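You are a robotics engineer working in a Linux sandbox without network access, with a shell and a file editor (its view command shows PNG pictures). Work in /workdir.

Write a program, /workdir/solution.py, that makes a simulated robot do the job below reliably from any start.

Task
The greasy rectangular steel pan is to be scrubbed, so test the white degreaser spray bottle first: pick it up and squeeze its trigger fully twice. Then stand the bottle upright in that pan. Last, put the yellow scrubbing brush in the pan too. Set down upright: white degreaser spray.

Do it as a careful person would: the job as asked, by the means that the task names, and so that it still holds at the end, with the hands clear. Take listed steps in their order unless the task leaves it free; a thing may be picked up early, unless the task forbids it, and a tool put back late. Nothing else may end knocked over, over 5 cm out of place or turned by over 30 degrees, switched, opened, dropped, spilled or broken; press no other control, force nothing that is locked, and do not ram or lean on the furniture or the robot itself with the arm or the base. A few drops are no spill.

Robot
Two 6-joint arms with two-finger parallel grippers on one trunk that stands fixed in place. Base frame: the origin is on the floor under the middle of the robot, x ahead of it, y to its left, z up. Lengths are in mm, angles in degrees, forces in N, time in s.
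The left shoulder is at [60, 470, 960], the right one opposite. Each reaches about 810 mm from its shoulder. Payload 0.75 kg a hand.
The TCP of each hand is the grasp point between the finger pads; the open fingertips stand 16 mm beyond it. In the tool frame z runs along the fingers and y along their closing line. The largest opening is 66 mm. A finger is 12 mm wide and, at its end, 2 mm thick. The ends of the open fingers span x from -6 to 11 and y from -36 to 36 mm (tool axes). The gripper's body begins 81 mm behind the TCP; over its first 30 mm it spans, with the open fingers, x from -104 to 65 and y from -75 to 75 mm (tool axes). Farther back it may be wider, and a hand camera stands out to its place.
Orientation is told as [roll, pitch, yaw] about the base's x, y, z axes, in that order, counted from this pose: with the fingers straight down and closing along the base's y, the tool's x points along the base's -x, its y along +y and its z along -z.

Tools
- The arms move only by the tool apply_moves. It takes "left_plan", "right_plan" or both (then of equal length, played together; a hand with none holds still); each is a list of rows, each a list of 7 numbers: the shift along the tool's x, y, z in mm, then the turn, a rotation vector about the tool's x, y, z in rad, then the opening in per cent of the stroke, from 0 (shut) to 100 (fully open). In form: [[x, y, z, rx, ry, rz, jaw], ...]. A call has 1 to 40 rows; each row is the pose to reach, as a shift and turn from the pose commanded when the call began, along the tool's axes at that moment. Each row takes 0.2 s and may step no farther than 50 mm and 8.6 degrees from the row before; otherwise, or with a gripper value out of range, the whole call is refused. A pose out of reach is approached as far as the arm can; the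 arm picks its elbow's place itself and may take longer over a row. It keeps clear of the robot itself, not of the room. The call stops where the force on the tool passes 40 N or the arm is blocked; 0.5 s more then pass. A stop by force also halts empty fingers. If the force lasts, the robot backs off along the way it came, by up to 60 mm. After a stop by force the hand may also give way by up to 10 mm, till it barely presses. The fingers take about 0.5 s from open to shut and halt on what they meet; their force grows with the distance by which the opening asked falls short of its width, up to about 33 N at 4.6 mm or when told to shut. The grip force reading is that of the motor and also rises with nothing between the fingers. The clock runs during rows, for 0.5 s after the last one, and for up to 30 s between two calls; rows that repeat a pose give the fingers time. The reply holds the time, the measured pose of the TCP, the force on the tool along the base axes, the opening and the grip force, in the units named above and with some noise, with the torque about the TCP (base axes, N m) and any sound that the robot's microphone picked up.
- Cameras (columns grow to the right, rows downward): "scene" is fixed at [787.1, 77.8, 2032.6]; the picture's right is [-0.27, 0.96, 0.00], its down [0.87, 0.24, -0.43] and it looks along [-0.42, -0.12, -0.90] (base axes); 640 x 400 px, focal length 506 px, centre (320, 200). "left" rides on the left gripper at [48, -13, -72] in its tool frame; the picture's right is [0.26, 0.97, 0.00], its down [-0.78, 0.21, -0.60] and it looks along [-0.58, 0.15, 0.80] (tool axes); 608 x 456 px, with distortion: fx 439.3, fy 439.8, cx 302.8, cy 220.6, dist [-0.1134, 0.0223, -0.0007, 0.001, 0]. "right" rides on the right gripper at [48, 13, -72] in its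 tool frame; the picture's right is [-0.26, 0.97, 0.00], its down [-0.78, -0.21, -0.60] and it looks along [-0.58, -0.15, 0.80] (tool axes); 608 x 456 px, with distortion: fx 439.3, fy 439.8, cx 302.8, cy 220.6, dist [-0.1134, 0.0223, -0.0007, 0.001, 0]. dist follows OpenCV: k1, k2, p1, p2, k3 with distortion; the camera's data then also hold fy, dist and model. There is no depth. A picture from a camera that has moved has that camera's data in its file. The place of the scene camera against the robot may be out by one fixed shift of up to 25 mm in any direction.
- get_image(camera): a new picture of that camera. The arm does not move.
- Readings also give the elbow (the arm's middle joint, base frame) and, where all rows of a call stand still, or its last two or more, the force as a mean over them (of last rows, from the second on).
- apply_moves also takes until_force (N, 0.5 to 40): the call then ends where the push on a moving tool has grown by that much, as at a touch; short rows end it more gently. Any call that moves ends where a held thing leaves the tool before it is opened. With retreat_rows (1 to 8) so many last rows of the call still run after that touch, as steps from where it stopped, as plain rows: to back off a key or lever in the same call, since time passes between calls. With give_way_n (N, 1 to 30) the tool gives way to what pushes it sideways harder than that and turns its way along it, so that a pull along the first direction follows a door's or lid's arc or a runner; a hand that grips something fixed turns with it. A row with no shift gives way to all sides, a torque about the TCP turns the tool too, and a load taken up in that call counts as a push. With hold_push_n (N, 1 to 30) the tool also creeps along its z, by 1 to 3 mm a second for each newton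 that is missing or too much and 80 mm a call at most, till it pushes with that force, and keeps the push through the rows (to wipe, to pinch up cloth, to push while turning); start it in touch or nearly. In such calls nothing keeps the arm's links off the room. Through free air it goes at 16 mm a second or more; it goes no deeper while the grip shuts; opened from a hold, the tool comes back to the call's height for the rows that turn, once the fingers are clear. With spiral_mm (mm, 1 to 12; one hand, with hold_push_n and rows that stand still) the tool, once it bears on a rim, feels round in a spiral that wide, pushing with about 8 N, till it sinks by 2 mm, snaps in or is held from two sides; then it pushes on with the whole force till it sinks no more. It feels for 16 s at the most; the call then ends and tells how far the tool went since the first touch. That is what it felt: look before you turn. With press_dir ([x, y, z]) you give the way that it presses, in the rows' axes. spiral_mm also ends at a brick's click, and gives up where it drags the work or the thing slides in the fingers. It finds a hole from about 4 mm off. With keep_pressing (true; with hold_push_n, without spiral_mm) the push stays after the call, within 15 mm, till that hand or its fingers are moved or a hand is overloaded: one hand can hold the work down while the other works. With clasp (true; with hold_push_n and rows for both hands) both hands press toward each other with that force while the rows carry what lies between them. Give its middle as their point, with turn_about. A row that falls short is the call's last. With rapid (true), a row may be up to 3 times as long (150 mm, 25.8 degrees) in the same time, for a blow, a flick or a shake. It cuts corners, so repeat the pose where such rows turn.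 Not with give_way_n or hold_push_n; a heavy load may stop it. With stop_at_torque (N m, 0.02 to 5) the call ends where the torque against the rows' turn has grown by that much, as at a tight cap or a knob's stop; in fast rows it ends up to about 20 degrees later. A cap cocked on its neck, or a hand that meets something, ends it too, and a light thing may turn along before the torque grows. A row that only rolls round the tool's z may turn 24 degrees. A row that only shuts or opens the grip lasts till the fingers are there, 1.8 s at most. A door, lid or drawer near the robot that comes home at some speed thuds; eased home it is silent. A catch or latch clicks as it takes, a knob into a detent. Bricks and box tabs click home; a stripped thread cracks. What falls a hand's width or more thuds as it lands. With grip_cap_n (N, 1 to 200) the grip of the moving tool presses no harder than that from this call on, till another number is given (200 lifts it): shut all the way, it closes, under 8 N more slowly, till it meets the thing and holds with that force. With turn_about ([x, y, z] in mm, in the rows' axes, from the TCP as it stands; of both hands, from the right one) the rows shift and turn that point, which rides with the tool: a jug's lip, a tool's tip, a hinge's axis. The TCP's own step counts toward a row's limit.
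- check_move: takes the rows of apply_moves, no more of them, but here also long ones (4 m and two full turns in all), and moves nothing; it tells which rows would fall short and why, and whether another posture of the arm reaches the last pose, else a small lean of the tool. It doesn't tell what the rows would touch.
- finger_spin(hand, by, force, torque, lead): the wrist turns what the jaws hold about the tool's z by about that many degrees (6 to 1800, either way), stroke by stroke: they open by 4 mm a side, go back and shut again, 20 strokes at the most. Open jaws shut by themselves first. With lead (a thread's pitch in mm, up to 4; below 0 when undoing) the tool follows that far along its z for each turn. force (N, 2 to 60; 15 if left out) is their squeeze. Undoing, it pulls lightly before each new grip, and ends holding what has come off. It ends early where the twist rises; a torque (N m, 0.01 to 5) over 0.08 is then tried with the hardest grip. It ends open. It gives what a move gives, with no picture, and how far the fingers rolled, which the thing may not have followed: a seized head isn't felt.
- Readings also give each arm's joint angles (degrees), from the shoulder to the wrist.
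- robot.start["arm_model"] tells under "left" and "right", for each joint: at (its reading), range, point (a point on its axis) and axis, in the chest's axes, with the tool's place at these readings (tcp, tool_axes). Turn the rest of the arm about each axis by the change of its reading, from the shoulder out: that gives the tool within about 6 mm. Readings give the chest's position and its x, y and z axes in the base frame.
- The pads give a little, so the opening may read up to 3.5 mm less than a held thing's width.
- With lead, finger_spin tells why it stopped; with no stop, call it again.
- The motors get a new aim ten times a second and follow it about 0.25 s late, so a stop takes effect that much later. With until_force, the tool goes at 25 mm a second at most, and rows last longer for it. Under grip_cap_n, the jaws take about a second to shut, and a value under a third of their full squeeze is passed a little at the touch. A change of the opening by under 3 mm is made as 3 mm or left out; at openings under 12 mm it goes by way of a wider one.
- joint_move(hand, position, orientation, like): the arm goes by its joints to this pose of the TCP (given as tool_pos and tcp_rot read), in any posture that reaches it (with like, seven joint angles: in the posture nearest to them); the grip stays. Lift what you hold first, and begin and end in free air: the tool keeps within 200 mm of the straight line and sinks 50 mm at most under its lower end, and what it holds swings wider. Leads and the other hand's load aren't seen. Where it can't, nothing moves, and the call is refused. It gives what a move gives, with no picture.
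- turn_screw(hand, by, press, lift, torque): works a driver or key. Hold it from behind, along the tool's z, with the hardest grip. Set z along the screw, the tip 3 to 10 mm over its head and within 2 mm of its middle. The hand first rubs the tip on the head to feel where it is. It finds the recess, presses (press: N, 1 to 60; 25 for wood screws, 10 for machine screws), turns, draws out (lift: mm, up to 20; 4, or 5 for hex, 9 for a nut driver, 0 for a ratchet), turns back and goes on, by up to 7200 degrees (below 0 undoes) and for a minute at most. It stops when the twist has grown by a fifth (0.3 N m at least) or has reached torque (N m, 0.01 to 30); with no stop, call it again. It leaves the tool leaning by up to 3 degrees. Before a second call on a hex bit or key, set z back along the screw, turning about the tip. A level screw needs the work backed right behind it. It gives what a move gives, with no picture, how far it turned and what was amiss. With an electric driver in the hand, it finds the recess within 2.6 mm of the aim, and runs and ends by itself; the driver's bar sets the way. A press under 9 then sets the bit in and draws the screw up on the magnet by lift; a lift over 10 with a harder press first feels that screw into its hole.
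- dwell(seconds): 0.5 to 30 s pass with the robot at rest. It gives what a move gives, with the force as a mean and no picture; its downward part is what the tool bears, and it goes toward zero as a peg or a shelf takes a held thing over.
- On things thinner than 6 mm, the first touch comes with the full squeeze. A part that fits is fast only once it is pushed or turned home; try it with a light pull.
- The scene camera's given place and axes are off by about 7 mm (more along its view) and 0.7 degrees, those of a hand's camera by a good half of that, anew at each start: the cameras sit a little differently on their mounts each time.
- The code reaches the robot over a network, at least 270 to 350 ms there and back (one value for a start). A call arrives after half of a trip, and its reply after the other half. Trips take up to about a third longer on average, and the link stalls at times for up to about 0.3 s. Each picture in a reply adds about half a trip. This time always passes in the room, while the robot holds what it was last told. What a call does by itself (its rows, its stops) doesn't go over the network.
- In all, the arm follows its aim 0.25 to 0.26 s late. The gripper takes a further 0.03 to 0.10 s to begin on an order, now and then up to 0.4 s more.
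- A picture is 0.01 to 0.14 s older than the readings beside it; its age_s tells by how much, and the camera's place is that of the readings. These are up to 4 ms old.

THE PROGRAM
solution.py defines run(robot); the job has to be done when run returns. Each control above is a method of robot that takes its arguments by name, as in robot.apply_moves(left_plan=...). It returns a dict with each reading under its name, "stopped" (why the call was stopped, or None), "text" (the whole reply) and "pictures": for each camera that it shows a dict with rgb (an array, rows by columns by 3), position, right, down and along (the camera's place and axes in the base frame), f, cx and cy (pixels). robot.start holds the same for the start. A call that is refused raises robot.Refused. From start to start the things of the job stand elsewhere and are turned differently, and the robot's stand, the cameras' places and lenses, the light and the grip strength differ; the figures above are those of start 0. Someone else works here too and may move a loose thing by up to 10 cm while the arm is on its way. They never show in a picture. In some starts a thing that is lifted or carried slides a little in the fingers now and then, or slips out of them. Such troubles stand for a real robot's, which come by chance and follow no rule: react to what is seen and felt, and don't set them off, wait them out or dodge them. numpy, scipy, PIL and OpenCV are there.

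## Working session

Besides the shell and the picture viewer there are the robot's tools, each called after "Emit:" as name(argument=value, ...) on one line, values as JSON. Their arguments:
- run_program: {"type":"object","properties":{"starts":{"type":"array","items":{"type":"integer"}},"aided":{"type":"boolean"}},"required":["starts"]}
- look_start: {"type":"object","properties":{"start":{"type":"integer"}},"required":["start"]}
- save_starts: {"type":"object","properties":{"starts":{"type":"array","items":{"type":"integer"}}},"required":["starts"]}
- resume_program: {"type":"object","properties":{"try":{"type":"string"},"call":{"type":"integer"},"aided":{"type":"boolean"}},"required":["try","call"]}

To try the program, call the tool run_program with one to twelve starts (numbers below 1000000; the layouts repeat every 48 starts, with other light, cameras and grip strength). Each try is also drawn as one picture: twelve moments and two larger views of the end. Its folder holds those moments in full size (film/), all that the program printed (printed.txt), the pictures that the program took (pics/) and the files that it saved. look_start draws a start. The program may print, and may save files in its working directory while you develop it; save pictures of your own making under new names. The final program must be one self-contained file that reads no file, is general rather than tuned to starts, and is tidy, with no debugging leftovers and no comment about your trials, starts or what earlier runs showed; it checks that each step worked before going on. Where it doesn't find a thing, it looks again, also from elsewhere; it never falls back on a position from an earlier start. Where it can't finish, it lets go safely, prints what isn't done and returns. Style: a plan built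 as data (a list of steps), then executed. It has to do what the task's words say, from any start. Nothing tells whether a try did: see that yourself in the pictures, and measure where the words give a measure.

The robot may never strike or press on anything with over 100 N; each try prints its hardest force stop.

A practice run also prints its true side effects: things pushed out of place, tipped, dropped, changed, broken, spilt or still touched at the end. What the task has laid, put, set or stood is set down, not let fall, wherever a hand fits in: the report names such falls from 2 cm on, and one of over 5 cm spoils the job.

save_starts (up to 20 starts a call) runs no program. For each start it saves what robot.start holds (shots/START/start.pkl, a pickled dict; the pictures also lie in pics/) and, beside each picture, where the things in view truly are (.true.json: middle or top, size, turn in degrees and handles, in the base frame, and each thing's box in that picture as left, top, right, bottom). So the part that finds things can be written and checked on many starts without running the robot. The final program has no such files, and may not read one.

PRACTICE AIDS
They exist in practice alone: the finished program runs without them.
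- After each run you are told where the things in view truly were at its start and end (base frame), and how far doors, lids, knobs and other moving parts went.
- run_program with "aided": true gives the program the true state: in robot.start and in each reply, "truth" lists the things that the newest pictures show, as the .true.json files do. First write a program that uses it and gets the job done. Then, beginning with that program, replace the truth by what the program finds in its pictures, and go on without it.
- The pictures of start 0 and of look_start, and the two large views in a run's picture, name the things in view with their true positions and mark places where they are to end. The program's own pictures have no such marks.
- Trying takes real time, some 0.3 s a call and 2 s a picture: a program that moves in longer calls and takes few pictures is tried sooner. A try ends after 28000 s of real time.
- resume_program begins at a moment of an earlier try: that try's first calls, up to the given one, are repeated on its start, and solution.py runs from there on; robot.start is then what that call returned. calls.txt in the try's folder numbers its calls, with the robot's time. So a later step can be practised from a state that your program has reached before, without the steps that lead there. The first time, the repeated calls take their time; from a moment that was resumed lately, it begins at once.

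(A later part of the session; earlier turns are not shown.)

```bash
cd /workdir/dev && cat src/e_space.py src/f_robot.py
```

```text
# ---------------------------------------------------------------- clearance
# A solid is a list of boxes (low corner, high corner, radius added all round). What moves is
# checked as a cloud of points against such boxes.

BOTTLE_SOLID = [((0, 0, 10), (0, 0, 140), BOTTLE_RADIUS), ((0, 0, 140), (0, 0, 265), 19),
                ((-35, -10, 272), (55, 10, BOTTLE_HEIGHT), 0), ((30, -5, 237), (55, 5, 290), 0)]
BRUSH_SOLID = [((-62, -12, 0), (62, 12, 15), 20), ((-62, -5, 33), (55, 5, BRUSH_HEIGHT - 9), 9)]
PAN_SOLID = [box for low, high, inside in ((0, 50, PAN_BOTTOM + 3), (50, PAN_HEIGHT, PAN_MOUTH - 3))
             for s in (-1, 1) for box in (
                 ((s * inside[0], 10 - PAN_OUTSIDE[1], low), (s * PAN_OUTSIDE[0], PAN_OUTSIDE[1] - 10, high), 0),
                 ((10 - PAN_OUTSIDE[0], s * inside[1], low), (PAN_OUTSIDE[0] - 10, s * PAN_OUTSIDE[1], high), 0))]
SOLID = {"bottle": BOTTLE_SOLID, "brush": BRUSH_SOLID, "pan": PAN_SOLID}
LOOK = {"bottle": BOTTLE, "brush": BRUSH, "pan": PAN}
GRIPPER_SOLID = [((-38, -77, -110), (25, 77, -70), 0), ((-118, -25, -150), (-38, 25, -88), 0),
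                 ((25, -32, -105), (68, 32, -68), 0), ((-42, -42, -215), (38, 42, -110), 0)]
TRUNK_SOLID = [((-150, -110, 0), (40, 110, 1500), 0), ((-100, -350, 0), (80, 350, 930), 0)]
LINK_RADIUS = 45.0


def finger_solid(opening):
    return [((-half, side * opening / 2, back), (half, side * (opening / 2 + thick), front), 0) for side in (-1, 1)
            for back, front, half, thick in ((-8, 16, 9, 8), (-38, -8, 18, 20), (-70, -38, 27, 30))]


def corners_of(low, high, radius=0):
    low, high = np.minimum(low, high) - radius, np.maximum(low, high) + radius
    return np.array(list(itertools.product(*zip(low, high))), float)


def cloud_of(solid, spacing=32):
    """Points along the edges of a solid's boxes."""
    points = []
    for low, high, _ in solid:
        marks = [np.linspace(a, b, int(abs(b - a) // spacing) + 2) for a, b in zip(low, high)]
        points += [p for p in itertools.product(*marks) if sum(v in ends for v, *ends in zip(p, low, high)) >= 2]
    return np.array(points, float)


NARROW_OPENING = 45.0       # enough for the brush's handle, where room is short
HAND_CLOUD, NARROW_CLOUD = (cloud_of(GRIPPER_SOLID + finger_solid(width)) for width in (FULL_OPENING, NARROW_OPENING))
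CLOUD = {"bottle": np.concatenate([lathe((0, 42), (50, 42), (100, 42), (146, 42), (191, 20))[::2],
                                   *BOTTLE_HEAD, *TRIGGER]),
         "brush": slab((0, 16, 33), (-81, 16), (-74, 24), (-40, 27), (0, 29), (42, 32), (70, 17), (82, 4))}


def link_pose(start, end):
    """A frame at `start` whose x runs to `end`."""
    along = end - start
    rise = np.degrees(np.arctan2(along[2], np.hypot(*along[:2])))
    return pose_of(start, spin("z", heading(along)) @ spin("y", -rise))


def arm_solids(hand, posture, opening):
    """An arm as a list of (solid, pose)."""
    tool, elbow, wrist = forward(hand, posture)
    return [(GRIPPER_SOLID + finger_solid(opening), tool),
            ([((0, 0, 0), (FOREARM, 0, 0), LINK_RADIUS)], link_pose(elbow, wrist)),
            ([((0, 0, 0), (UPPER_ARM, 0, 0), LINK_RADIUS)], link_pose(shoulder(hand), elbow))]


class Obstacles:
    def __init__(self, solids):
        boxes = [(pose, np.array(low, float), np.array(high, float), radius)
                 for solid, pose in solids for low, high, radius in solid]
        self.axes = np.array([pose[:3, :3] for pose, _, _, _ in boxes])
        self.middles = np.array([apply(pose, (low + high) / 2) for pose, low, high, _ in boxes])[:, None]
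        self.halves = np.array([abs(high - low) / 2 for _, low, high, _ in boxes])[:, None]
        self.radii = np.array([radius for _, _, _, radius in boxes])[:, None]

    def gaps(self, points):
        """For each point, how far it is from the nearest box; below zero inside one."""
        beyond = np.abs((points - self.middles) @ self.axes) - self.halves
        outside = np.linalg.norm(np.maximum(beyond, 0), axis=2)
        return (outside + np.minimum(beyond.max(2), 0) - self.radii).min(0)

    def gap(self, cloud, pose):
        return self.gaps(apply(pose, cloud)).min()

    def arm_gap(self, hand, posture, cloud=HAND_CLOUD):
        tool, elbow, wrist = forward(hand, posture)
        forearm = np.linspace(elbow, wrist, 7)
        gaps = self.gaps(np.concatenate([forearm, apply(tool, cloud)]))
        return min(gaps[:7].min() - LINK_RADIUS, gaps[7:].min())


def joint_path(hand, start, goal):
    """The postures on the way when all joints turn evenly from one posture to another."""
    return list(np.linspace(start, goal, int(np.abs(goal - start).max() // 3) + 2))


def joins(a, b):
    """Whether the postures of two nearby poses join up; a straight wrist's two rolls may turn against each other."""
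    return np.abs(a - b).max() < 60 or max(abs(a[4]), abs(b[4])) < 5 and abs((a - b)[3] + (a - b)[5]) < 20


def line_path(hand, start, goal):
    """The postures that take the tool straight from a posture to a pose; None if out of reach."""
    origin, path = forward(hand, start)[0], [start]
    count = int(max(distance(origin, goal) / 10, angle_between(origin, goal) / 2)) + 1
    for share in np.arange(1, count + 1) / count:
        posture = nearest_posture(hand, blend(origin, goal, share), path[-1])
        if posture is None or not joins(posture, path[-1]):
            return None
        path.append(posture)
    return path


def eased(hand, path):
    """A path as an arm with the bottle can go it: where the shoulder can't draw back, the elbow keeps the height."""
    result = path[:1]
    for posture in path[1:]:
        steps = [leaning(hand, posture, lean) for lean in np.arange(result[-1][1], posture[1], -2)]
        if any(step is None for step in steps):
            return None
        if steps and overload(hand, steps[0]) > 0:
            result.append(steps[0])
        else:
            result += (steps if len(steps) > 1 else []) + [posture]
    return result if all(joins(*pair) for pair in itertools.pairwise(result)) else None


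def level_path(hand, start, goal):
    """Like joint_path, but for an arm with the bottle, which stays upright; None where it can't."""
    first, last = forward(hand, start)[0], forward(hand, goal)[0]
    count = int(max(np.abs(goal - start)[:3].max(), angle_between(first, last)) / 1.5) + 1
    path = [start]
    for share in np.arange(1, count + 1) / count:
        posture = posture_with(hand, (start + share * (goal - start))[:3], blend(first, last, share)[:3, :3], path[-1])
        if posture is None or not joins(posture, path[-1]):
            return None
        path.append(posture)
    return eased(hand, path)


def stops_near(hand, posture, most_lean):
    """Postures that have the tool above, or above and behind, where a posture has it."""
    tool = forward(hand, posture)[0]
    stops = [nearest_posture(hand, shifted(backed(tool, back), up * UP), posture)
             for up, back in ((50, 0), (100, 0), (60, 80), (200, 60), (200, 160))]
    stops = [leaning(hand, stop, most_lean) if stop is not None and stop[1] > most_lean else stop for stop in stops]
    return [stop for stop in stops if stop is not None]


def swung(hand, start, goal):
    """The posture, if any, that has the goal's waist and tool axes with the start's shoulder and elbow."""
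    posture = posture_with(hand, (goal[0], *start[1:3]), forward(hand, goal)[0][:3, :3], goal)
    return [] if posture is None else [posture]


def detours_near(posture):
    """Postures that have the arm drawn in, raised or swung aside from a posture."""
    shapes = PARKED[1:], (-8, 50, 0, 110, posture[5]), (posture[1] - 12, posture[2] + 12, *posture[3:])
    return [np.array([posture[0] + aside, *shape]) for aside in (0, -18, 18) for shape in shapes]


def free_route(hand, start, goal, fields, cloud, level, roomy):
    """The legs of a way between two postures that keeps about `roomy` mm from all obstacles, or None.

    `fields` lists obstacles with how sure they are. Near its ends the way may be as close to them as these are."""
    ends = [(forward(hand, posture)[0], [field.arm_gap(hand, posture, cloud) for field, _ in fields])
            for posture in (start, goal)]

    def narrowness(leg):
        worst = 0.0
        for posture in leg[len(leg) // 2:] + leg[:len(leg) // 2]:
            tool = forward(hand, posture)[0]
            for k, (field, sureness) in enumerate(fields):
                wanted = min(roomy, *(gaps[k] - 4 + 0.15 * distance(tool, end) for end, gaps in ends))
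                worst = max(worst, sureness * (wanted - field.arm_gap(hand, posture, cloud)))
            if worst > 0.7 * roomy:
                return np.inf
        return 12 * max(worst - 2, 0)

    def awkwardness(leg):
        """Following a line, a nearly straight wrist has to whirl about."""
        return 2 * sum(abs(b[3] - a[3]) + 2 for a, b in itertools.pairwise(leg) if abs(b[4]) < 6) if level else 0

    def length(a, b):
        return np.linalg.norm((a - b) * (1, 1, 1, 0.4, 0.4, 0.4))

    most_lean = max(farthest_lean(hand, goal) - 0.5, start[1]) if level else np.inf
    stops = [goal] + stops_near(hand, start, most_lean) + stops_near(hand, goal, most_lean)
    stops += swung(hand, start, goal) if level else detours_near(start) + detours_near(goal)
    # A* over the stops; a leg is worked out only when its turn comes, and then queued again with its extra costs.
    order, reached = itertools.count(), set()
    queue = [(0.0, next(order), 0.0, -1, [[start]], True)]
    while queue:
        bound, _, cost, stop, legs, checked = heapq.heappop(queue)
        if stop in reached:
            continue
        if not checked:
            leg = (level_path if level else joint_path)(hand, legs[-1][-1], stops[stop])
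            extra = np.inf if leg is None else narrowness(leg) + awkwardness(leg)
            if extra < np.inf:
                heapq.heappush(queue, (bound + extra, next(order), cost + extra, stop, legs + [leg], True))
        elif stop == 0:
            return legs[1:]
        else:
            reached.add(stop)
            for k, posture in enumerate(stops):
                further = cost + 15 + length(legs[-1][-1], posture)
                heapq.heappush(queue, (further + length(posture, goal), next(order), further, k, legs, False))
    return None

# ---------------------------------------------------------------- robot

# A soft joint hangs below its aim by SAG times the weight on it, and trails the aim in the sense
# of its last motion by STICK plus STICK_BY_WEIGHT times that weight. Moves aim ahead by as much.
MASSES = np.array([0.3, 0.5, 0.5])      # at the elbow, the wrist and the tool, kg
LOAD = {None: 0.0, "brush": 0.05, "bottle": 0.45}
SAG = np.array([0, 2.5, 1.1, 3.0, 3.0, 0])
STICK = np.array([0.12, 0.35, 0.4, 0.2, 0.25, 0.2])
STICK_BY_WEIGHT = np.array([0, 1.2, 0.2, 0, 0, 0])
EMPTY_OPENING = 12.0
SWING = np.array([32, 25, 32, 60, 50, 60])      # the most that each joint turns in one joint_move


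class Arm:
    def __init__(self, rig, hand):
        self.rig, self.hand = rig, hand
        self.jaw = 100.0
        self.held, self.grip = None, None       # what it holds, and the tool's pose in that thing's frame
        self.fresh = None                       # the grip and the collar's slope before the bottle could slide
        self.way_out = []                       # the poses that take the hand back out from a thing
        self.goal, self.shunned = None, []      # the pose that it last set out for, and those that ended badly
        self.sense = np.zeros(6)                # how each joint moved last, -1 to 1
        self.lead = self.lag(self.posture)      # how far the joints' aims are ahead of them
        self.mount = None                       # the camera's pose in the tool's frame

    def reading(self, name):
        return self.rig.readings[f"{self.hand}_{name}"]

    @property
    def pose(self):
        turn = Rotation.from_euler("xyz", self.reading("tcp_rot"), degrees=True).as_matrix()
        return pose_of(self.reading("tool_pos"), turn @ FINGERS_DOWN)

    @property
    def posture(self):
        joints = np.delete(self.reading("joint angles"), 2)
        exact = nearest_posture(self.hand, self.pose, joints)
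        return exact if exact is not None and np.abs(exact - joints).max() < 3 else joints

    @property
    def lean(self):
        return int(np.ceil(self.posture[1]))

    @property
    def opening(self):
        return self.reading("opening")

    @property
    def load_pose(self):
        return self.pose @ inverse(self.grip)

    @property
    def cloud(self):
        """Points of the hand and of what it holds, in the tool's frame."""
        if self.held is None:
            return HAND_CLOUD
        return np.concatenate([HAND_CLOUD, apply(inverse(self.grip), CLOUD[self.held])])

    def lag(self, posture):
        def energy(joints):
            tool, elbow, wrist = forward(self.hand, joints)
            return (MASSES @ (elbow[2], wrist[2], tool[2, 3]) + LOAD[self.held] * tool[2, 3]) / 1000

        level = energy(posture)
        weight = np.array([energy(posture + nudge) - level for nudge in np.degrees(1e-3) * np.eye(6)]) / 1e-3
        return SAG * weight + self.sense * (STICK + STICK_BY_WEIGHT * np.abs(weight))

    def aim_for(self, posture, coming_from):
        """The pose to command so that the arm comes to rest in this posture."""
        self.sense = np.clip(self.sense + (posture - coming_from) / 0.15, -1, 1)
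        if self.held == "bottle" and posture[1] < coming_from[1] + 1e-3 and overload(self.hand, posture) > 0:
            self.sense[1] = 0
        self.lead = self.lag(posture)
        return forward(self.hand, posture + self.lead)[0]

    def follow(self, path, pace):
        """Plays a path of postures smoothly, at up to `pace` mm a row."""
        path = np.array(path)
        places = np.array([forward(self.hand, posture)[0][:3, 3] for posture in path])
        effort = np.maximum(np.linalg.norm(np.diff(places, axis=0), axis=1) / pace,
                            np.abs(np.diff(path, axis=0)).max(1) / min(0.4 * pace, 5))
        effort = np.concatenate([[0], np.cumsum(effort + 1e-6)])
        share = np.linspace(0, 1, int(1.3 * effort[-1]) + 3)
        marks = effort[-1] * (share - 0.3 * np.sin(2 * np.pi * share) / (2 * np.pi))
        steps = np.stack([np.interp(marks, effort, joint) for joint in path.T], axis=1)
        aims = [forward(self.hand, steps[0] + self.lead)[0]]
        early = path[0] - (path[min(2, len(path) - 1)] - path[0])
        for posture, before in zip(steps, [early, *steps]):
            aim, last = self.aim_for(posture, before), aims[-1]
            parts = int(max(distance(last, aim) / 30, angle_between(last, aim) / 7.5)) + 1
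            aims += [blend(last, aim, (k + 1) / parts) for k in range(parts)]
        aims.append(aims[-1])
        for first in range(0, len(aims) - 1, 40):
            moves = [inverse(aims[first]) @ aim for aim in aims[first + 1:first + 41]]
            rows = [[*move[:3, 3].tolist(), *turn_vector(move[:3, :3]).tolist(), self.jaw] for move in moves]
            if "out of reach" in self.rig.call("apply_moves", **{f"{self.hand}_plan": rows})["text"]:
                if distance(self.pose, forward(self.hand, path[-1])[0]) < 12:
                    return
                self.sense = np.zeros(6)
                self.lead = self.lag(self.posture)
                raise Setback(f"the {self.hand} arm fell short of its way")

    def path_through(self, goals, start=None):
        """The postures that take the tool straight from pose to pose, or None."""
        path = [self.posture if start is None else start]
        for goal in goals:
            leg = line_path(self.hand, path[-1], goal)
            if leg and self.held == "bottle":
                leg = eased(self.hand, leg)
            if leg is None:
                return None
            path += leg[1:]
        return path

    def move(self, *goals, pace=20.0):
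        """Takes the tool straight from pose to pose; gives the pose where it is to come to rest."""
        path = self.path_through(goals)
        if path is None:
            raise Setback(f"a pose is out of the {self.hand} arm's reach")
        self.follow(path, pace)
        return forward(self.hand, path[-1])[0]

    def settle(self, goal, within, pace=20.0):
        """Moves to a pose, and again while the joints' friction leaves the tool too far from it."""
        for _ in range(3):
            if distance(self.move(goal, pace=pace), self.pose) <= within:
                break

    def swing(self, goal):
        """Goes by the joints to a posture, in steps too short for the robot to choose another way."""
        start = self.posture
        for posture in np.linspace(start, goal, int((np.abs(goal - start) / SWING).max()) + 2)[1:]:
            sense, lead = self.sense, self.lead
            aim = self.aim_for(posture, self.posture)
            with warnings.catch_warnings(action="ignore"):
                angles = Rotation.from_matrix(aim[:3, :3] @ FINGERS_DOWN).as_euler("xyz", degrees=True)
            try:
                self.rig.call("joint_move", hand=self.hand, position=aim[:3, 3].tolist(),
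                              orientation=angles.tolist(), like=np.insert(posture, 2, 0).tolist())
            except Refusal:
                self.sense, self.lead = sense, lead
                self.follow(joint_path(self.hand, self.posture, posture), 20)

    def set_jaw(self, opening, rows=2):
        """Opens or shuts the fingers (opening in mm) and gives the reply."""
        self.jaw = float(np.clip(100 * opening / FULL_OPENING, 0, 100))
        return self.rig.call("apply_moves", **{f"{self.hand}_plan": [[0, 0, 0, 0, 0, 0, self.jaw]] * rows})

    def calibrate(self, picture):
        """Finds how the camera really sits from where the open fingers show in its picture."""
        view = View(picture, inverse(self.pose) @ View.camera_of(picture))
        axes = view.camera[:3, :3]
        _, pose, shift = view.search(FINGERS, [pose_of(d * axes[:, 2]) for d in range(-12, 13, 4)], 40, 2)[0]
        guess = shifted(pose, axes[:, :2] @ shift * 100 / view.f)
        fingers = view.fit(FINGERS, guess, np.array([8, 8, 8, 0.3, 0.3, 0.3]), (12, 8, 8, 5, 3, 3))
        self.mount = inverse(fingers.pose) @ view.camera
        return fingers.score

    def look(self):
        picture = self.rig.picture(self.hand)
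        view = View(picture, self.pose @ self.mount)
        view.hide(finger_parts(self.opening), self.pose, 8)
        return view


class Rig:
    """The robot with its newest readings."""

    def __init__(self, robot):
        self.robot, self.readings = robot, dict(robot.start)
        self.arms = {hand: Arm(self, hand) for hand in SIDE}

    def call(self, name, **arguments):
        try:
            reply = getattr(self.robot, name)(**arguments)
        except self.robot.Refused as refusal:
            raise Refusal(f"a move was refused: {refusal}") from None
        self.readings.update(reply)
        for hand, arm in self.arms.items():
            if reply.get("stopped") and (f"{hand}_plan" in arguments or arguments.get("hand") == hand):
                arm.lead = np.zeros(6)      # a stop sets the aim back to where the arm is
        for arm in self.arms.values():
            if arm.held and arm.opening < EMPTY_OPENING:
                lost, arm.held = arm.held, None
                raise Setback(f"the {lost} slipped out of the {arm.hand} hand")
        if reply.get("stopped"):
            raise Setback(f"a move was stopped: {reply['stopped']}")
        return reply

    def picture(self, camera):
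        return self.call("get_image", camera=camera)["pictures"][camera]

    def other(self, arm):
        return self.arms[OTHER[arm.hand]]

    def holding(self, name):
        return next((arm for arm in self.arms.values() if arm.held == name), None)
```

```bash
cd /workdir/dev && cat src/g_room.py; cat src/i_skills.py
```

```text
# ---------------------------------------------------------------- what is where

FINDERS = {"pan": find_pan, "bottle": find_bottle, "brush": find_brush}
GOOD_SCORE = 0.5
MOVED = 25.0        # a thing seen this far from where it was has been moved
COUNTER_SOLID = [((150, -1000, COUNTER - 200), (1200, 1000, COUNTER), 0)]


class Room:
    """The things' poses in the scene camera's frame, and how each hand's readings are off against it."""

    def __init__(self, rig):
        self.rig, self.poses = rig, {}
        self.camera_error = None
        self.biases = {}
        self.seen_by_hand = set()       # things that only a hand's camera could find

    def bias(self, hand):
        return self.biases.get(hand, self.biases.get(OTHER[hand], np.zeros(3)))

    def scene_pose(self, name):
        arm = self.rig.holding(name)
        return shifted(arm.load_pose, -self.bias(arm.hand)) if arm else self.poses.get(name)

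    def pose(self, name, hand):
        """A thing's pose by one hand's readings."""
        return shifted(self.scene_pose(name), self.bias(hand))

    def over_pan(self, point, half):
        """Whether a point is within a rectangle round the pan's middle."""
        return "pan" in self.poses and (np.abs(apply(inverse(self.poses["pan"]), point)[:2]) < half).all()

    def in_pan(self, name):
        return name in self.poses and self.over_pan(self.poses[name][:3, 3], PAN_BOTTOM - 15)

    def solids(self, hand, without=()):
        """The counter, the things and the other arm by one hand's readings, as a list of (solid, pose)."""
        arm, other = self.rig.arms[hand], self.rig.arms[OTHER[hand]]
        solids = [(SOLID[name], self.scene_pose(name)) for name in SOLID
                  if name not in without and name != arm.held and self.scene_pose(name) is not None]
        if "counter" not in without:
            solids.append((COUNTER_SOLID, np.eye(4)))
        if "arm" not in without:
            solids += [(solid, shifted(pose, -self.bias(other.hand)))
                       for solid, pose in arm_solids(other.hand, other.posture, other.opening)]
        return [(solid, shifted(pose, self.bias(hand))) for solid, pose in solids]

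    def unseen(self, hand):
        """Where other things may stand: tall ones beyond the pan and along the wall, low ones at the back and side."""
        pan = self.poses.get("pan", standing(400, 100, COUNTER, 0))
        (x, y), back = pan[:2, 3], max(apply(pan, rounded_rectangle(PAN_OUTSIDE, 30, 0))[:, 0].max(), 550)
        boxes = [((800, -1000, COUNTER), (1200, 1000, 1700), 0),
                 ((back + 130, y - 140, COUNTER), (1200, y + 100, COUNTER + 130), 100),
                 ((max(x + 170, 560), -1000, COUNTER), (1200, 1000, COUNTER + 50), 0),
                 ((420, -1000, COUNTER), (1200, y - 630, COUNTER + 50), 0)]
        return [(boxes, pose_of(self.bias(hand)))]

    def overview(self, picture=None):
        """The scene camera's view, without what the arms hide."""
        picture = picture or self.rig.picture("scene")
        view = View(picture, shifted(View.camera_of(picture), -(self.camera_error or 0.0) * UP))
        for arm in self.rig.arms.values():
            for solid, pose in arm_solids(arm.hand, arm.posture, arm.opening):
                view.hide([corners_of(*box) for box in solid], shifted(pose, -self.bias(arm.hand)),
                          3 if arm.hand in self.biases else 8)
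        return view

    def survey(self, view=None):
        """Looks where the things that are not in a hand stand now."""
        view = view or self.overview()
        for name in ("bottle", "brush"):
            if self.rig.holding(name):
                view.hide(LOOK[name].parts, self.scene_pose(name), 4)
        for name in FINDERS:
            if not self.rig.holding(name):
                self.locate(view, name)
                if name == "bottle" and name in self.poses:
                    view.hide(BOTTLE.parts, self.poses[name], 2)

    def locate(self, view, name):
        """Checks a thing at its last place, and else searches for it; one that has left that place is forgotten."""
        still = None
        if name in self.poses:
            still = view.fit(LOOK[name], self.poses[name], np.array([6, 6, 3, 0.3, 0.3, 3]), (4, 3, 3))
            if still.score > 0.72 and still.seen > 0.5:
                if still.seen > 0.8:
                    self.note(view, name, still.pose)
                return
        found = FINDERS[name](view)
        if found and found.score > GOOD_SCORE and found.seen > 0.4 and (not still or found.worth > still.worth + 0.08):
            if name == "pan" and self.camera_error is None and found.score > 0.8 and found.seen > 0.8:
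                self.camera_error = found.pose[2, 3] - COUNTER
                view.camera = shifted(view.camera, -self.camera_error * UP)
                found.pose = shifted(found.pose, -self.camera_error * UP)
            self.note(view, name, found.pose)
        elif still and still.seen > 0.4 and still.score < 0.7 * GOOD_SCORE and name not in self.seen_by_hand:
            del self.poses[name]

    def note(self, view, name, pose):
        """Takes down a fitted pose, slid along the line of sight until it stands on the counter or in the pan."""
        middle, yaw = apply(pose, LOOK[name].middle), yaw_of(pose)
        level = COUNTER + (PAN_FLOOR if name != "pan" and self.over_pan(middle, PAN_BOTTOM) else 0)
        middle = view.at_height(view.project(middle), level + LOOK[name].middle[2])
        if name in self.poses:      # from afar, a thing's two ends are easily mistaken for each other
            before = self.poses[name]
            if name == "pan":
                yaw += 180 * round((yaw_of(before) - yaw) / 180)
            elif np.hypot(*(middle - before[:3, 3])[:2]) < 40 and abs(wrap(yaw - yaw_of(before))) > 35:
                yaw = yaw_of(before)
        self.poses[name] = standing(middle[0], middle[1], level, yaw)

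    def missing(self):
        return [name for name in SOLID if self.scene_pose(name) is None]

    def look_out(self, arm):
        """Searches with a hand's camera for what the scene camera doesn't show."""
        view = arm.look()
        for name in self.missing():
            found = find_from_afar(view, LOOK[name])
            if found and found.score > 0.68:
                x, y, _ = apply(found.pose, LOOK[name].middle) - self.bias(arm.hand)
                self.poses[name] = standing(x, y, COUNTER, yaw_of(found.pose))
                self.seen_by_hand.add(name)

    def sight(self, arm, name, expected, slack, all_round):
        """A thing's pose by a hand's camera, or None where it is not about where it is expected."""
        view = arm.look()
        found = find_about(view, LOOK[name], expected, slack)
        if all_round or slack > MOVED and not (found and found.beats(LIKELY)):
            other = surest(find_near(view, LOOK[name], expected, range(turn - 24, turn + 25, 12), slack)
                           for turn in range(60, 360, 60))
            if other and other.beats(LIKELY) and not (found and found.beats(LIKELY) and found.worth > other.worth - 0.03):
                found = other
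        return found.pose if found and found.beats(LIKELY) else None

    def note_bias(self, hand, name, seen):
        """Takes down how a hand's readings are off, from the pose in which its camera sees a thing."""
        if name not in self.seen_by_hand or self.rig.holding(name):
            self.biases[hand] = apply(seen, LOOK[name].middle) - apply(self.scene_pose(name), LOOK[name].middle)

    def check_over_pan(self, arm):
        """Corrects a hand's bias by how what it holds stands to the pan in the scene camera's picture."""
        name, view = arm.held, self.overview()
        expected = self.scene_pose(name)
        found = view.search(LOOK[name], [expected], 14, 1)
        pose = slid_on_level(view, LOOK[name], expected, found[0][2])
        held = view.fit(LOOK[name], pose, np.array([15, 15, 3, 3, 3, 5]), (5, 3, 3))
        self.survey(view)
        if "pan" not in self.poses:
            raise Setback("the pan is no longer seen")
        if held.score > 0.6 and held.seen > 0.45:
            self.biases[arm.hand] = self.bias(arm.hand) + (expected - held.pose)[:3, 3] * (1, 1, 0)
        return held


# ---------------------------------------------------------------- skills

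HELD_WIDTH = {"bottle": (27.0, 42.0), "brush": (19.0, 33.0)}
EASE_OFF = {"bottle": 0.0, "brush": 4.0}       # the hand aims this much higher, so as not to press when it opens
PULLED_WIDTH = (44.0, 52.2)     # of collar and trigger together when the trigger is at its stop
MOST_SLIDE = 14.0               # a bottle that has slid farther leaves no room for the other hand
LOOKOUTS = [np.array([waist, -25.0, elbow, 0, 120, 0]) for waist, elbow in ((45, 64), (20, 78), (60, 88))]


def upright(pose, about):
    """The pose without its tilt, turned about a point of the thing."""
    return turned(pose, righting(pose[:3, 2]), apply(pose, about))


class Skills:
    def __init__(self, rig, room):
        self.rig, self.room = rig, room

    # -- getting about

    def route(self, arm, goal):
        """The legs of a way to a posture, or None; the bottle stays upright on it."""
        if goal is None:
            return None
        fields = [(Obstacles(self.room.solids(arm.hand) + [(TRUNK_SOLID, np.eye(4))]), 1.0),
                  (Obstacles(self.room.unseen(arm.hand)), 0.5)]
        return free_route(arm.hand, arm.posture, goal, fields, arm.cloud, arm.held == "bottle", 32 if arm.held else 50)

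    def way_down(self, arm, pose):
        """The tool's poses from above a place for the held thing down to it."""
        goal = pose @ arm.grip
        if not self.room.over_pan(pose[:3, 3] - self.room.bias(arm.hand), PAN_BOTTOM):
            return [shifted(goal, LIFT * UP), goal]
        above = over_rim(arm.hand, arm.held, goal)
        return [short_of(arm.hand, above) if arm.held == "bottle" else above, above, goal]

    def can_carry(self, arm, pose):
        return self.route(arm, easiest_posture(arm.hand, pose @ arm.grip)) is not None

    def can_put(self, arm, pose):
        first, *further = self.way_down(arm, pose)
        legs = self.route(arm, easiest_posture(arm.hand, first))
        path = legs and arm.path_through(further, legs[-1][-1])
        return path is not None and distance(forward(arm.hand, path[-1])[0], further[-1]) < 12

    def legs_to(self, arm, goal):
        legs = self.route(arm, goal)
        if legs is None:
            raise Setback(f"the {arm.hand} arm finds no free way")
        return legs

    def withdraw(self, arm):
        """Opens an empty hand and takes it back out the way it went in; low down, the fingers open only narrowly."""
        way, arm.way_out = arm.way_out, []
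        if arm.jaw < 100:
            arm.set_jaw(NARROW_OPENING if arm.pose[2, 3] < COUNTER + OVER_RIM else FULL_OPENING, 3)
        while way and arm.path_through(way) is None:
            way.pop()
        if way:
            arm.move(*way, pace=12)
        if arm.jaw < 100:
            arm.set_jaw(FULL_OPENING)

    def travel(self, arm, goal):
        """Takes an empty hand to a posture."""
        self.withdraw(arm)
        if goal is None or np.abs(goal - arm.posture).max() > 3:
            for leg in self.legs_to(arm, goal):
                arm.swing(leg[-1])

    def park(self):
        """Takes the empty hands out to the sides, the one that is farther out first."""
        empty = [arm for arm in self.rig.arms.values() if not arm.held]
        for arm in empty:
            self.withdraw(arm)
        for arm in sorted(empty, key=lambda a: -SIDE[a.hand] * a.pose[1, 3]):
            self.travel(arm, PARKED)

    def search_about(self):
        """Looks from several sides with the empty hands' cameras until no thing is missing."""
        for arm in self.rig.arms.values():
            for posture in LOOKOUTS:
                if self.room.missing() and not arm.held:
                    self.travel(arm, posture)
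                    self.room.look_out(arm)
            self.park()

    def measure_slide(self, arm):
        """Notes how the bottle has slid, down or toward the palm, since the last look; gives how far down."""
        slope = collar_slope(arm.look(), arm.pose @ inverse(arm.fresh[0] if arm.fresh else arm.grip))
        if slope is None:
            return 0.0
        fresh_grip, fresh_slope = arm.fresh = arm.fresh or (arm.grip, slope)
        camera = (fresh_grip @ arm.mount)[:3, 3]
        down = (COLLAR - camera[2]) * max(1 - slope / fresh_slope, 0)
        inward = (np.hypot(*camera[:2]) - COLLAR_RADIUS) * max(1 - fresh_slope / slope, 0)
        grip = shifted(fresh_grip, down * UP + inward * unit(fresh_grip[:3, 2] * (1, 1, 0)))
        if distance(grip, arm.grip) < 5:
            return 0.0
        arm.grip, before = grip, arm.grip
        return grip[2, 3] - before[2, 3]

    def keep_height(self, arm):
        """Lifts the bottle by as much as it has slid."""
        slide = self.measure_slide(arm) if arm.held == "bottle" else 0.0
        if slide > 0:
            arm.move(shifted(arm.pose, slide * UP), pace=10)

    def carry(self, arm, goal):
        """Takes a laden hand to a pose."""
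        arm.goal = goal
        for leg in self.legs_to(arm, easiest_posture(arm.hand, goal)):
            arm.follow(leg, 18)
        arm.settle(goal, 4, 12)
        self.keep_height(arm)

    # -- coming close to a thing

    def sight_again(self, arm, name, expected, slack, all_round=False):
        """The thing's pose by the hand's camera; it looks a second time, more widely, before giving up."""
        for more in (0, 12):
            pose = self.room.sight(arm, name, expected, slack + more, all_round)
            if pose is not None:
                return pose
        raise Setback(f"the {arm.hand} hand's camera doesn't see the {name}")

    def face(self, arm, name, stage, all_round=False):
        """Finds a thing from about a stage of the way to it, lines up on it and looks again; gives its pose."""
        expected, middle = self.room.pose(name, arm.hand), LOOK[name].middle
        rough = shifted(expected, apply(self.sight_again(arm, name, expected, 60), middle) - apply(expected, middle))
        if (path := arm.path_through([rough @ stage])) is not None:
            arm.follow(path, 20)
        pose = self.sight_again(arm, name, rough, 20, all_round)
        self.room.note_bias(arm.hand, name, pose)
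        return pose

    def close_in(self, arm, name, pose, stages):
        """From the first stage on to the last, each time by a new look at the thing; gives its pose."""
        if distance(arm.pose, pose @ stages[0]) > 8:
            arm.move(pose @ stages[0], pace=8)
            pose = self.sight_again(arm, name, pose, 10)
        for k, stage in enumerate(stages[1:], 1):
            arm.way_out = [pose @ earlier for earlier in stages[k - 1::-1]]
            arm.move(pose @ stage, pace=max(5.0, 14.0 - 3 * k))
            seen = self.sight_again(arm, name, pose, 10)
            if np.linalg.norm(apply(seen, LOOK[name].middle) - apply(pose, LOOK[name].middle)) > MOVED:
                raise Setback(f"the {name} has moved")
            pose = seen
        return pose

    # -- taking and setting down

    def pick(self, arm, name, grip):
        room, stages = self.room, APPROACH[name](grip)
        planned, arm.goal = room.poses[name], room.pose(name, arm.hand) @ grip
        self.travel(arm, easiest_posture(arm.hand, room.pose(name, arm.hand) @ stages[0]))
        room.survey()
        if name not in room.poses or distance(room.poses[name], planned) > MOVED:
            raise Setback(f"the {name} has been moved")
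        pose = self.face(arm, name, stages[0], all_round=True)
        if abs(wrap(yaw_of(pose) - yaw_of(planned))) > 36:
            room.poses[name] = standing(*room.poses[name][:3, 3], yaw_of(pose))
            raise Setback(f"the {name} is turned otherwise than it seemed")
        if name == "brush" and Planner(room, arm.hand).around(name).gap(HAND_CLOUD, pose @ grip) < 14:
            arm.set_jaw(NARROW_OPENING)
        pose = self.close_in(arm, name, pose, stages)
        if distance(arm.pose, pose @ grip) > 3:
            arm.move(pose @ grip, pace=5)
        room.note_bias(arm.hand, name, pose)
        arm.set_jaw(HELD_WIDTH[name][1], 1)
        arm.set_jaw(0, 3)
        if not HELD_WIDTH[name][0] < arm.opening < HELD_WIDTH[name][1]:
            raise Setback(f"the fingers missed the {name}")
        arm.grip = inverse(upright(pose, grip[:3, 3])) @ arm.pose
        arm.held, way_out, arm.way_out = name, arm.way_out, []
        high = room.in_pan(name) or name == "brush"
        del room.poses[name]
        arm.fresh, arm.way_out = None, [shifted(way_out[-1], 30 * UP)]
        self.keep_height(arm)
        arm.settle(over_rim(arm.hand, name, arm.pose) if high else shifted(arm.pose, LIFT * UP), 8, 10)
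        self.keep_height(arm)
        arm.way_out = []

    def touch_down(self, arm, goal):
        """Lowers the load toward a pose of the tool until it sinks no more; gives how high above it that is."""
        top, stalls = arm.pose, 0
        height = top[2, 3] - goal[2, 3]
        while stalls < 2:
            above = arm.pose[2, 3] - goal[2, 3]
            if above < -35:
                raise Setback(f"the {arm.held} meets no ground")
            step = 6.0 if stalls or above < 36 else min(22.0, above - 24)
            aim = blend(goal, top, max(above - step, 0) / height)
            arm.move(shifted(aim, min(above - step, 0) * UP), pace=8)
            stalls = stalls + 1 if above - (arm.pose[2, 3] - goal[2, 3]) < 0.35 * step else 0
        return arm.pose[2, 3] - goal[2, 3]

    def set_down(self, arm, pose):
        """From above a pose of the thing: lowers it till it stands, lets go and draws back."""
        room, name, top = self.room, arm.held, arm.pose
        early = self.touch_down(arm, pose @ arm.grip)
        if early > 45:
            arm.move(top, pace=10)
            raise Setback(f"the {name} met something on its way down")
        rest = arm.load_pose
        level = pose[2, 3] - room.bias(arm.hand)[2]
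        room.poses[name] = standing(*(rest[:2, 3] - room.bias(arm.hand)[:2]), level, yaw_of(rest))
        arm.held = arm.goal = None
        arm.move(shifted(arm.pose, EASE_OFF[name] * UP))
        arm.set_jaw(HELD_WIDTH[name][1], 2)
        if name == "bottle":
            slide = arm.grip[2, 3] + early - WAIST
            if slide > MOST_SLIDE:
                arm.move(shifted(arm.pose, -slide * UP), pace=8)
            arm.way_out = waist_approach(arm.pose)[-2::-1]
        else:
            arm.way_out = [shifted(arm.pose, 30 * UP), top]
        self.withdraw(arm)

    def put_on_counter(self, arm, pose):
        if pose is None:
            raise Setback(f"there is no free place on the counter for the {arm.held}")
        self.carry(arm, self.way_down(arm, pose)[0])
        if np.hypot(*(arm.load_pose - pose)[:2, 3]) > 2 * MOVED:
            raise Setback(f"the {arm.held} did not get to its place on the counter")
        self.set_down(arm, pose)

    def put_in_pan(self, arm, pose):
        """Holds the thing above its place, looks how it stands to the pan, and sets it down."""
        room, name = self.room, arm.held
        inside = inverse(room.pose("pan", arm.hand)) @ pose
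        self.carry(arm, self.way_down(arm, pose)[0])
        for _ in range(3):
            room.check_over_pan(arm)
            pose = room.pose("pan", arm.hand) @ inside
            hover = over_rim(arm.hand, name, pose @ arm.grip)
            off = distance(arm.pose, hover)
            if off > 2 * MOVED:
                raise Setback("the pan is not where it was")
            if off > 3:
                arm.settle(hover, 3, 10)
            if off < 10:
                break
        if distance(arm.pose, hover) > 16:
            raise Setback(f"the {name} did not get over its place in the pan")
        self.keep_height(arm)
        self.set_down(arm, pose)

    # -- the trigger

    def reach_for_trigger(self, arm, side):
        """Brings an empty hand up to the trigger of the bottle in the other hand; gives the bottle's pose."""
        stages = trigger_approach(side)[:-1]
        self.travel(arm, easiest_posture(arm.hand, self.room.pose("bottle", arm.hand) @ stages[0]))
        pose = self.close_in(arm, "bottle", self.face(arm, "bottle", stages[0]), stages)
        self.room.note_bias(arm.hand, "bottle", pose)
        return pose

    def pull_trigger(self, arm, side, pose, lower):
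        """One stroke, from the hand's last stage and back to it; gives whether the trigger reached its stop."""
        *stages, seat = [shifted(stage, -lower * UP) for stage in (*trigger_approach(side), trigger_seat(side))]
        pose = self.close_in(arm, "bottle", pose, stages[-2:])
        arm.way_out = [pose @ stage for stage in stages[::-1]]
        arm.move(pose @ seat, pace=5)
        arm.set_jaw(0, 5)
        width, view = arm.opening, arm.look()
        arm.set_jaw(FULL_OPENING, 3)
        arm.move(*arm.way_out[:2], pace=5)
        arm.way_out = arm.way_out[2:]
        pulled = trigger_pull(view, pose)
        if pulled is None:
            return PULLED_WIDTH[0] < width < PULLED_WIDTH[1]
        return PULLED_WIDTH[0] < width < PULLED_WIDTH[1] + 1.5 and pulled == TRIGGER_STOP
```

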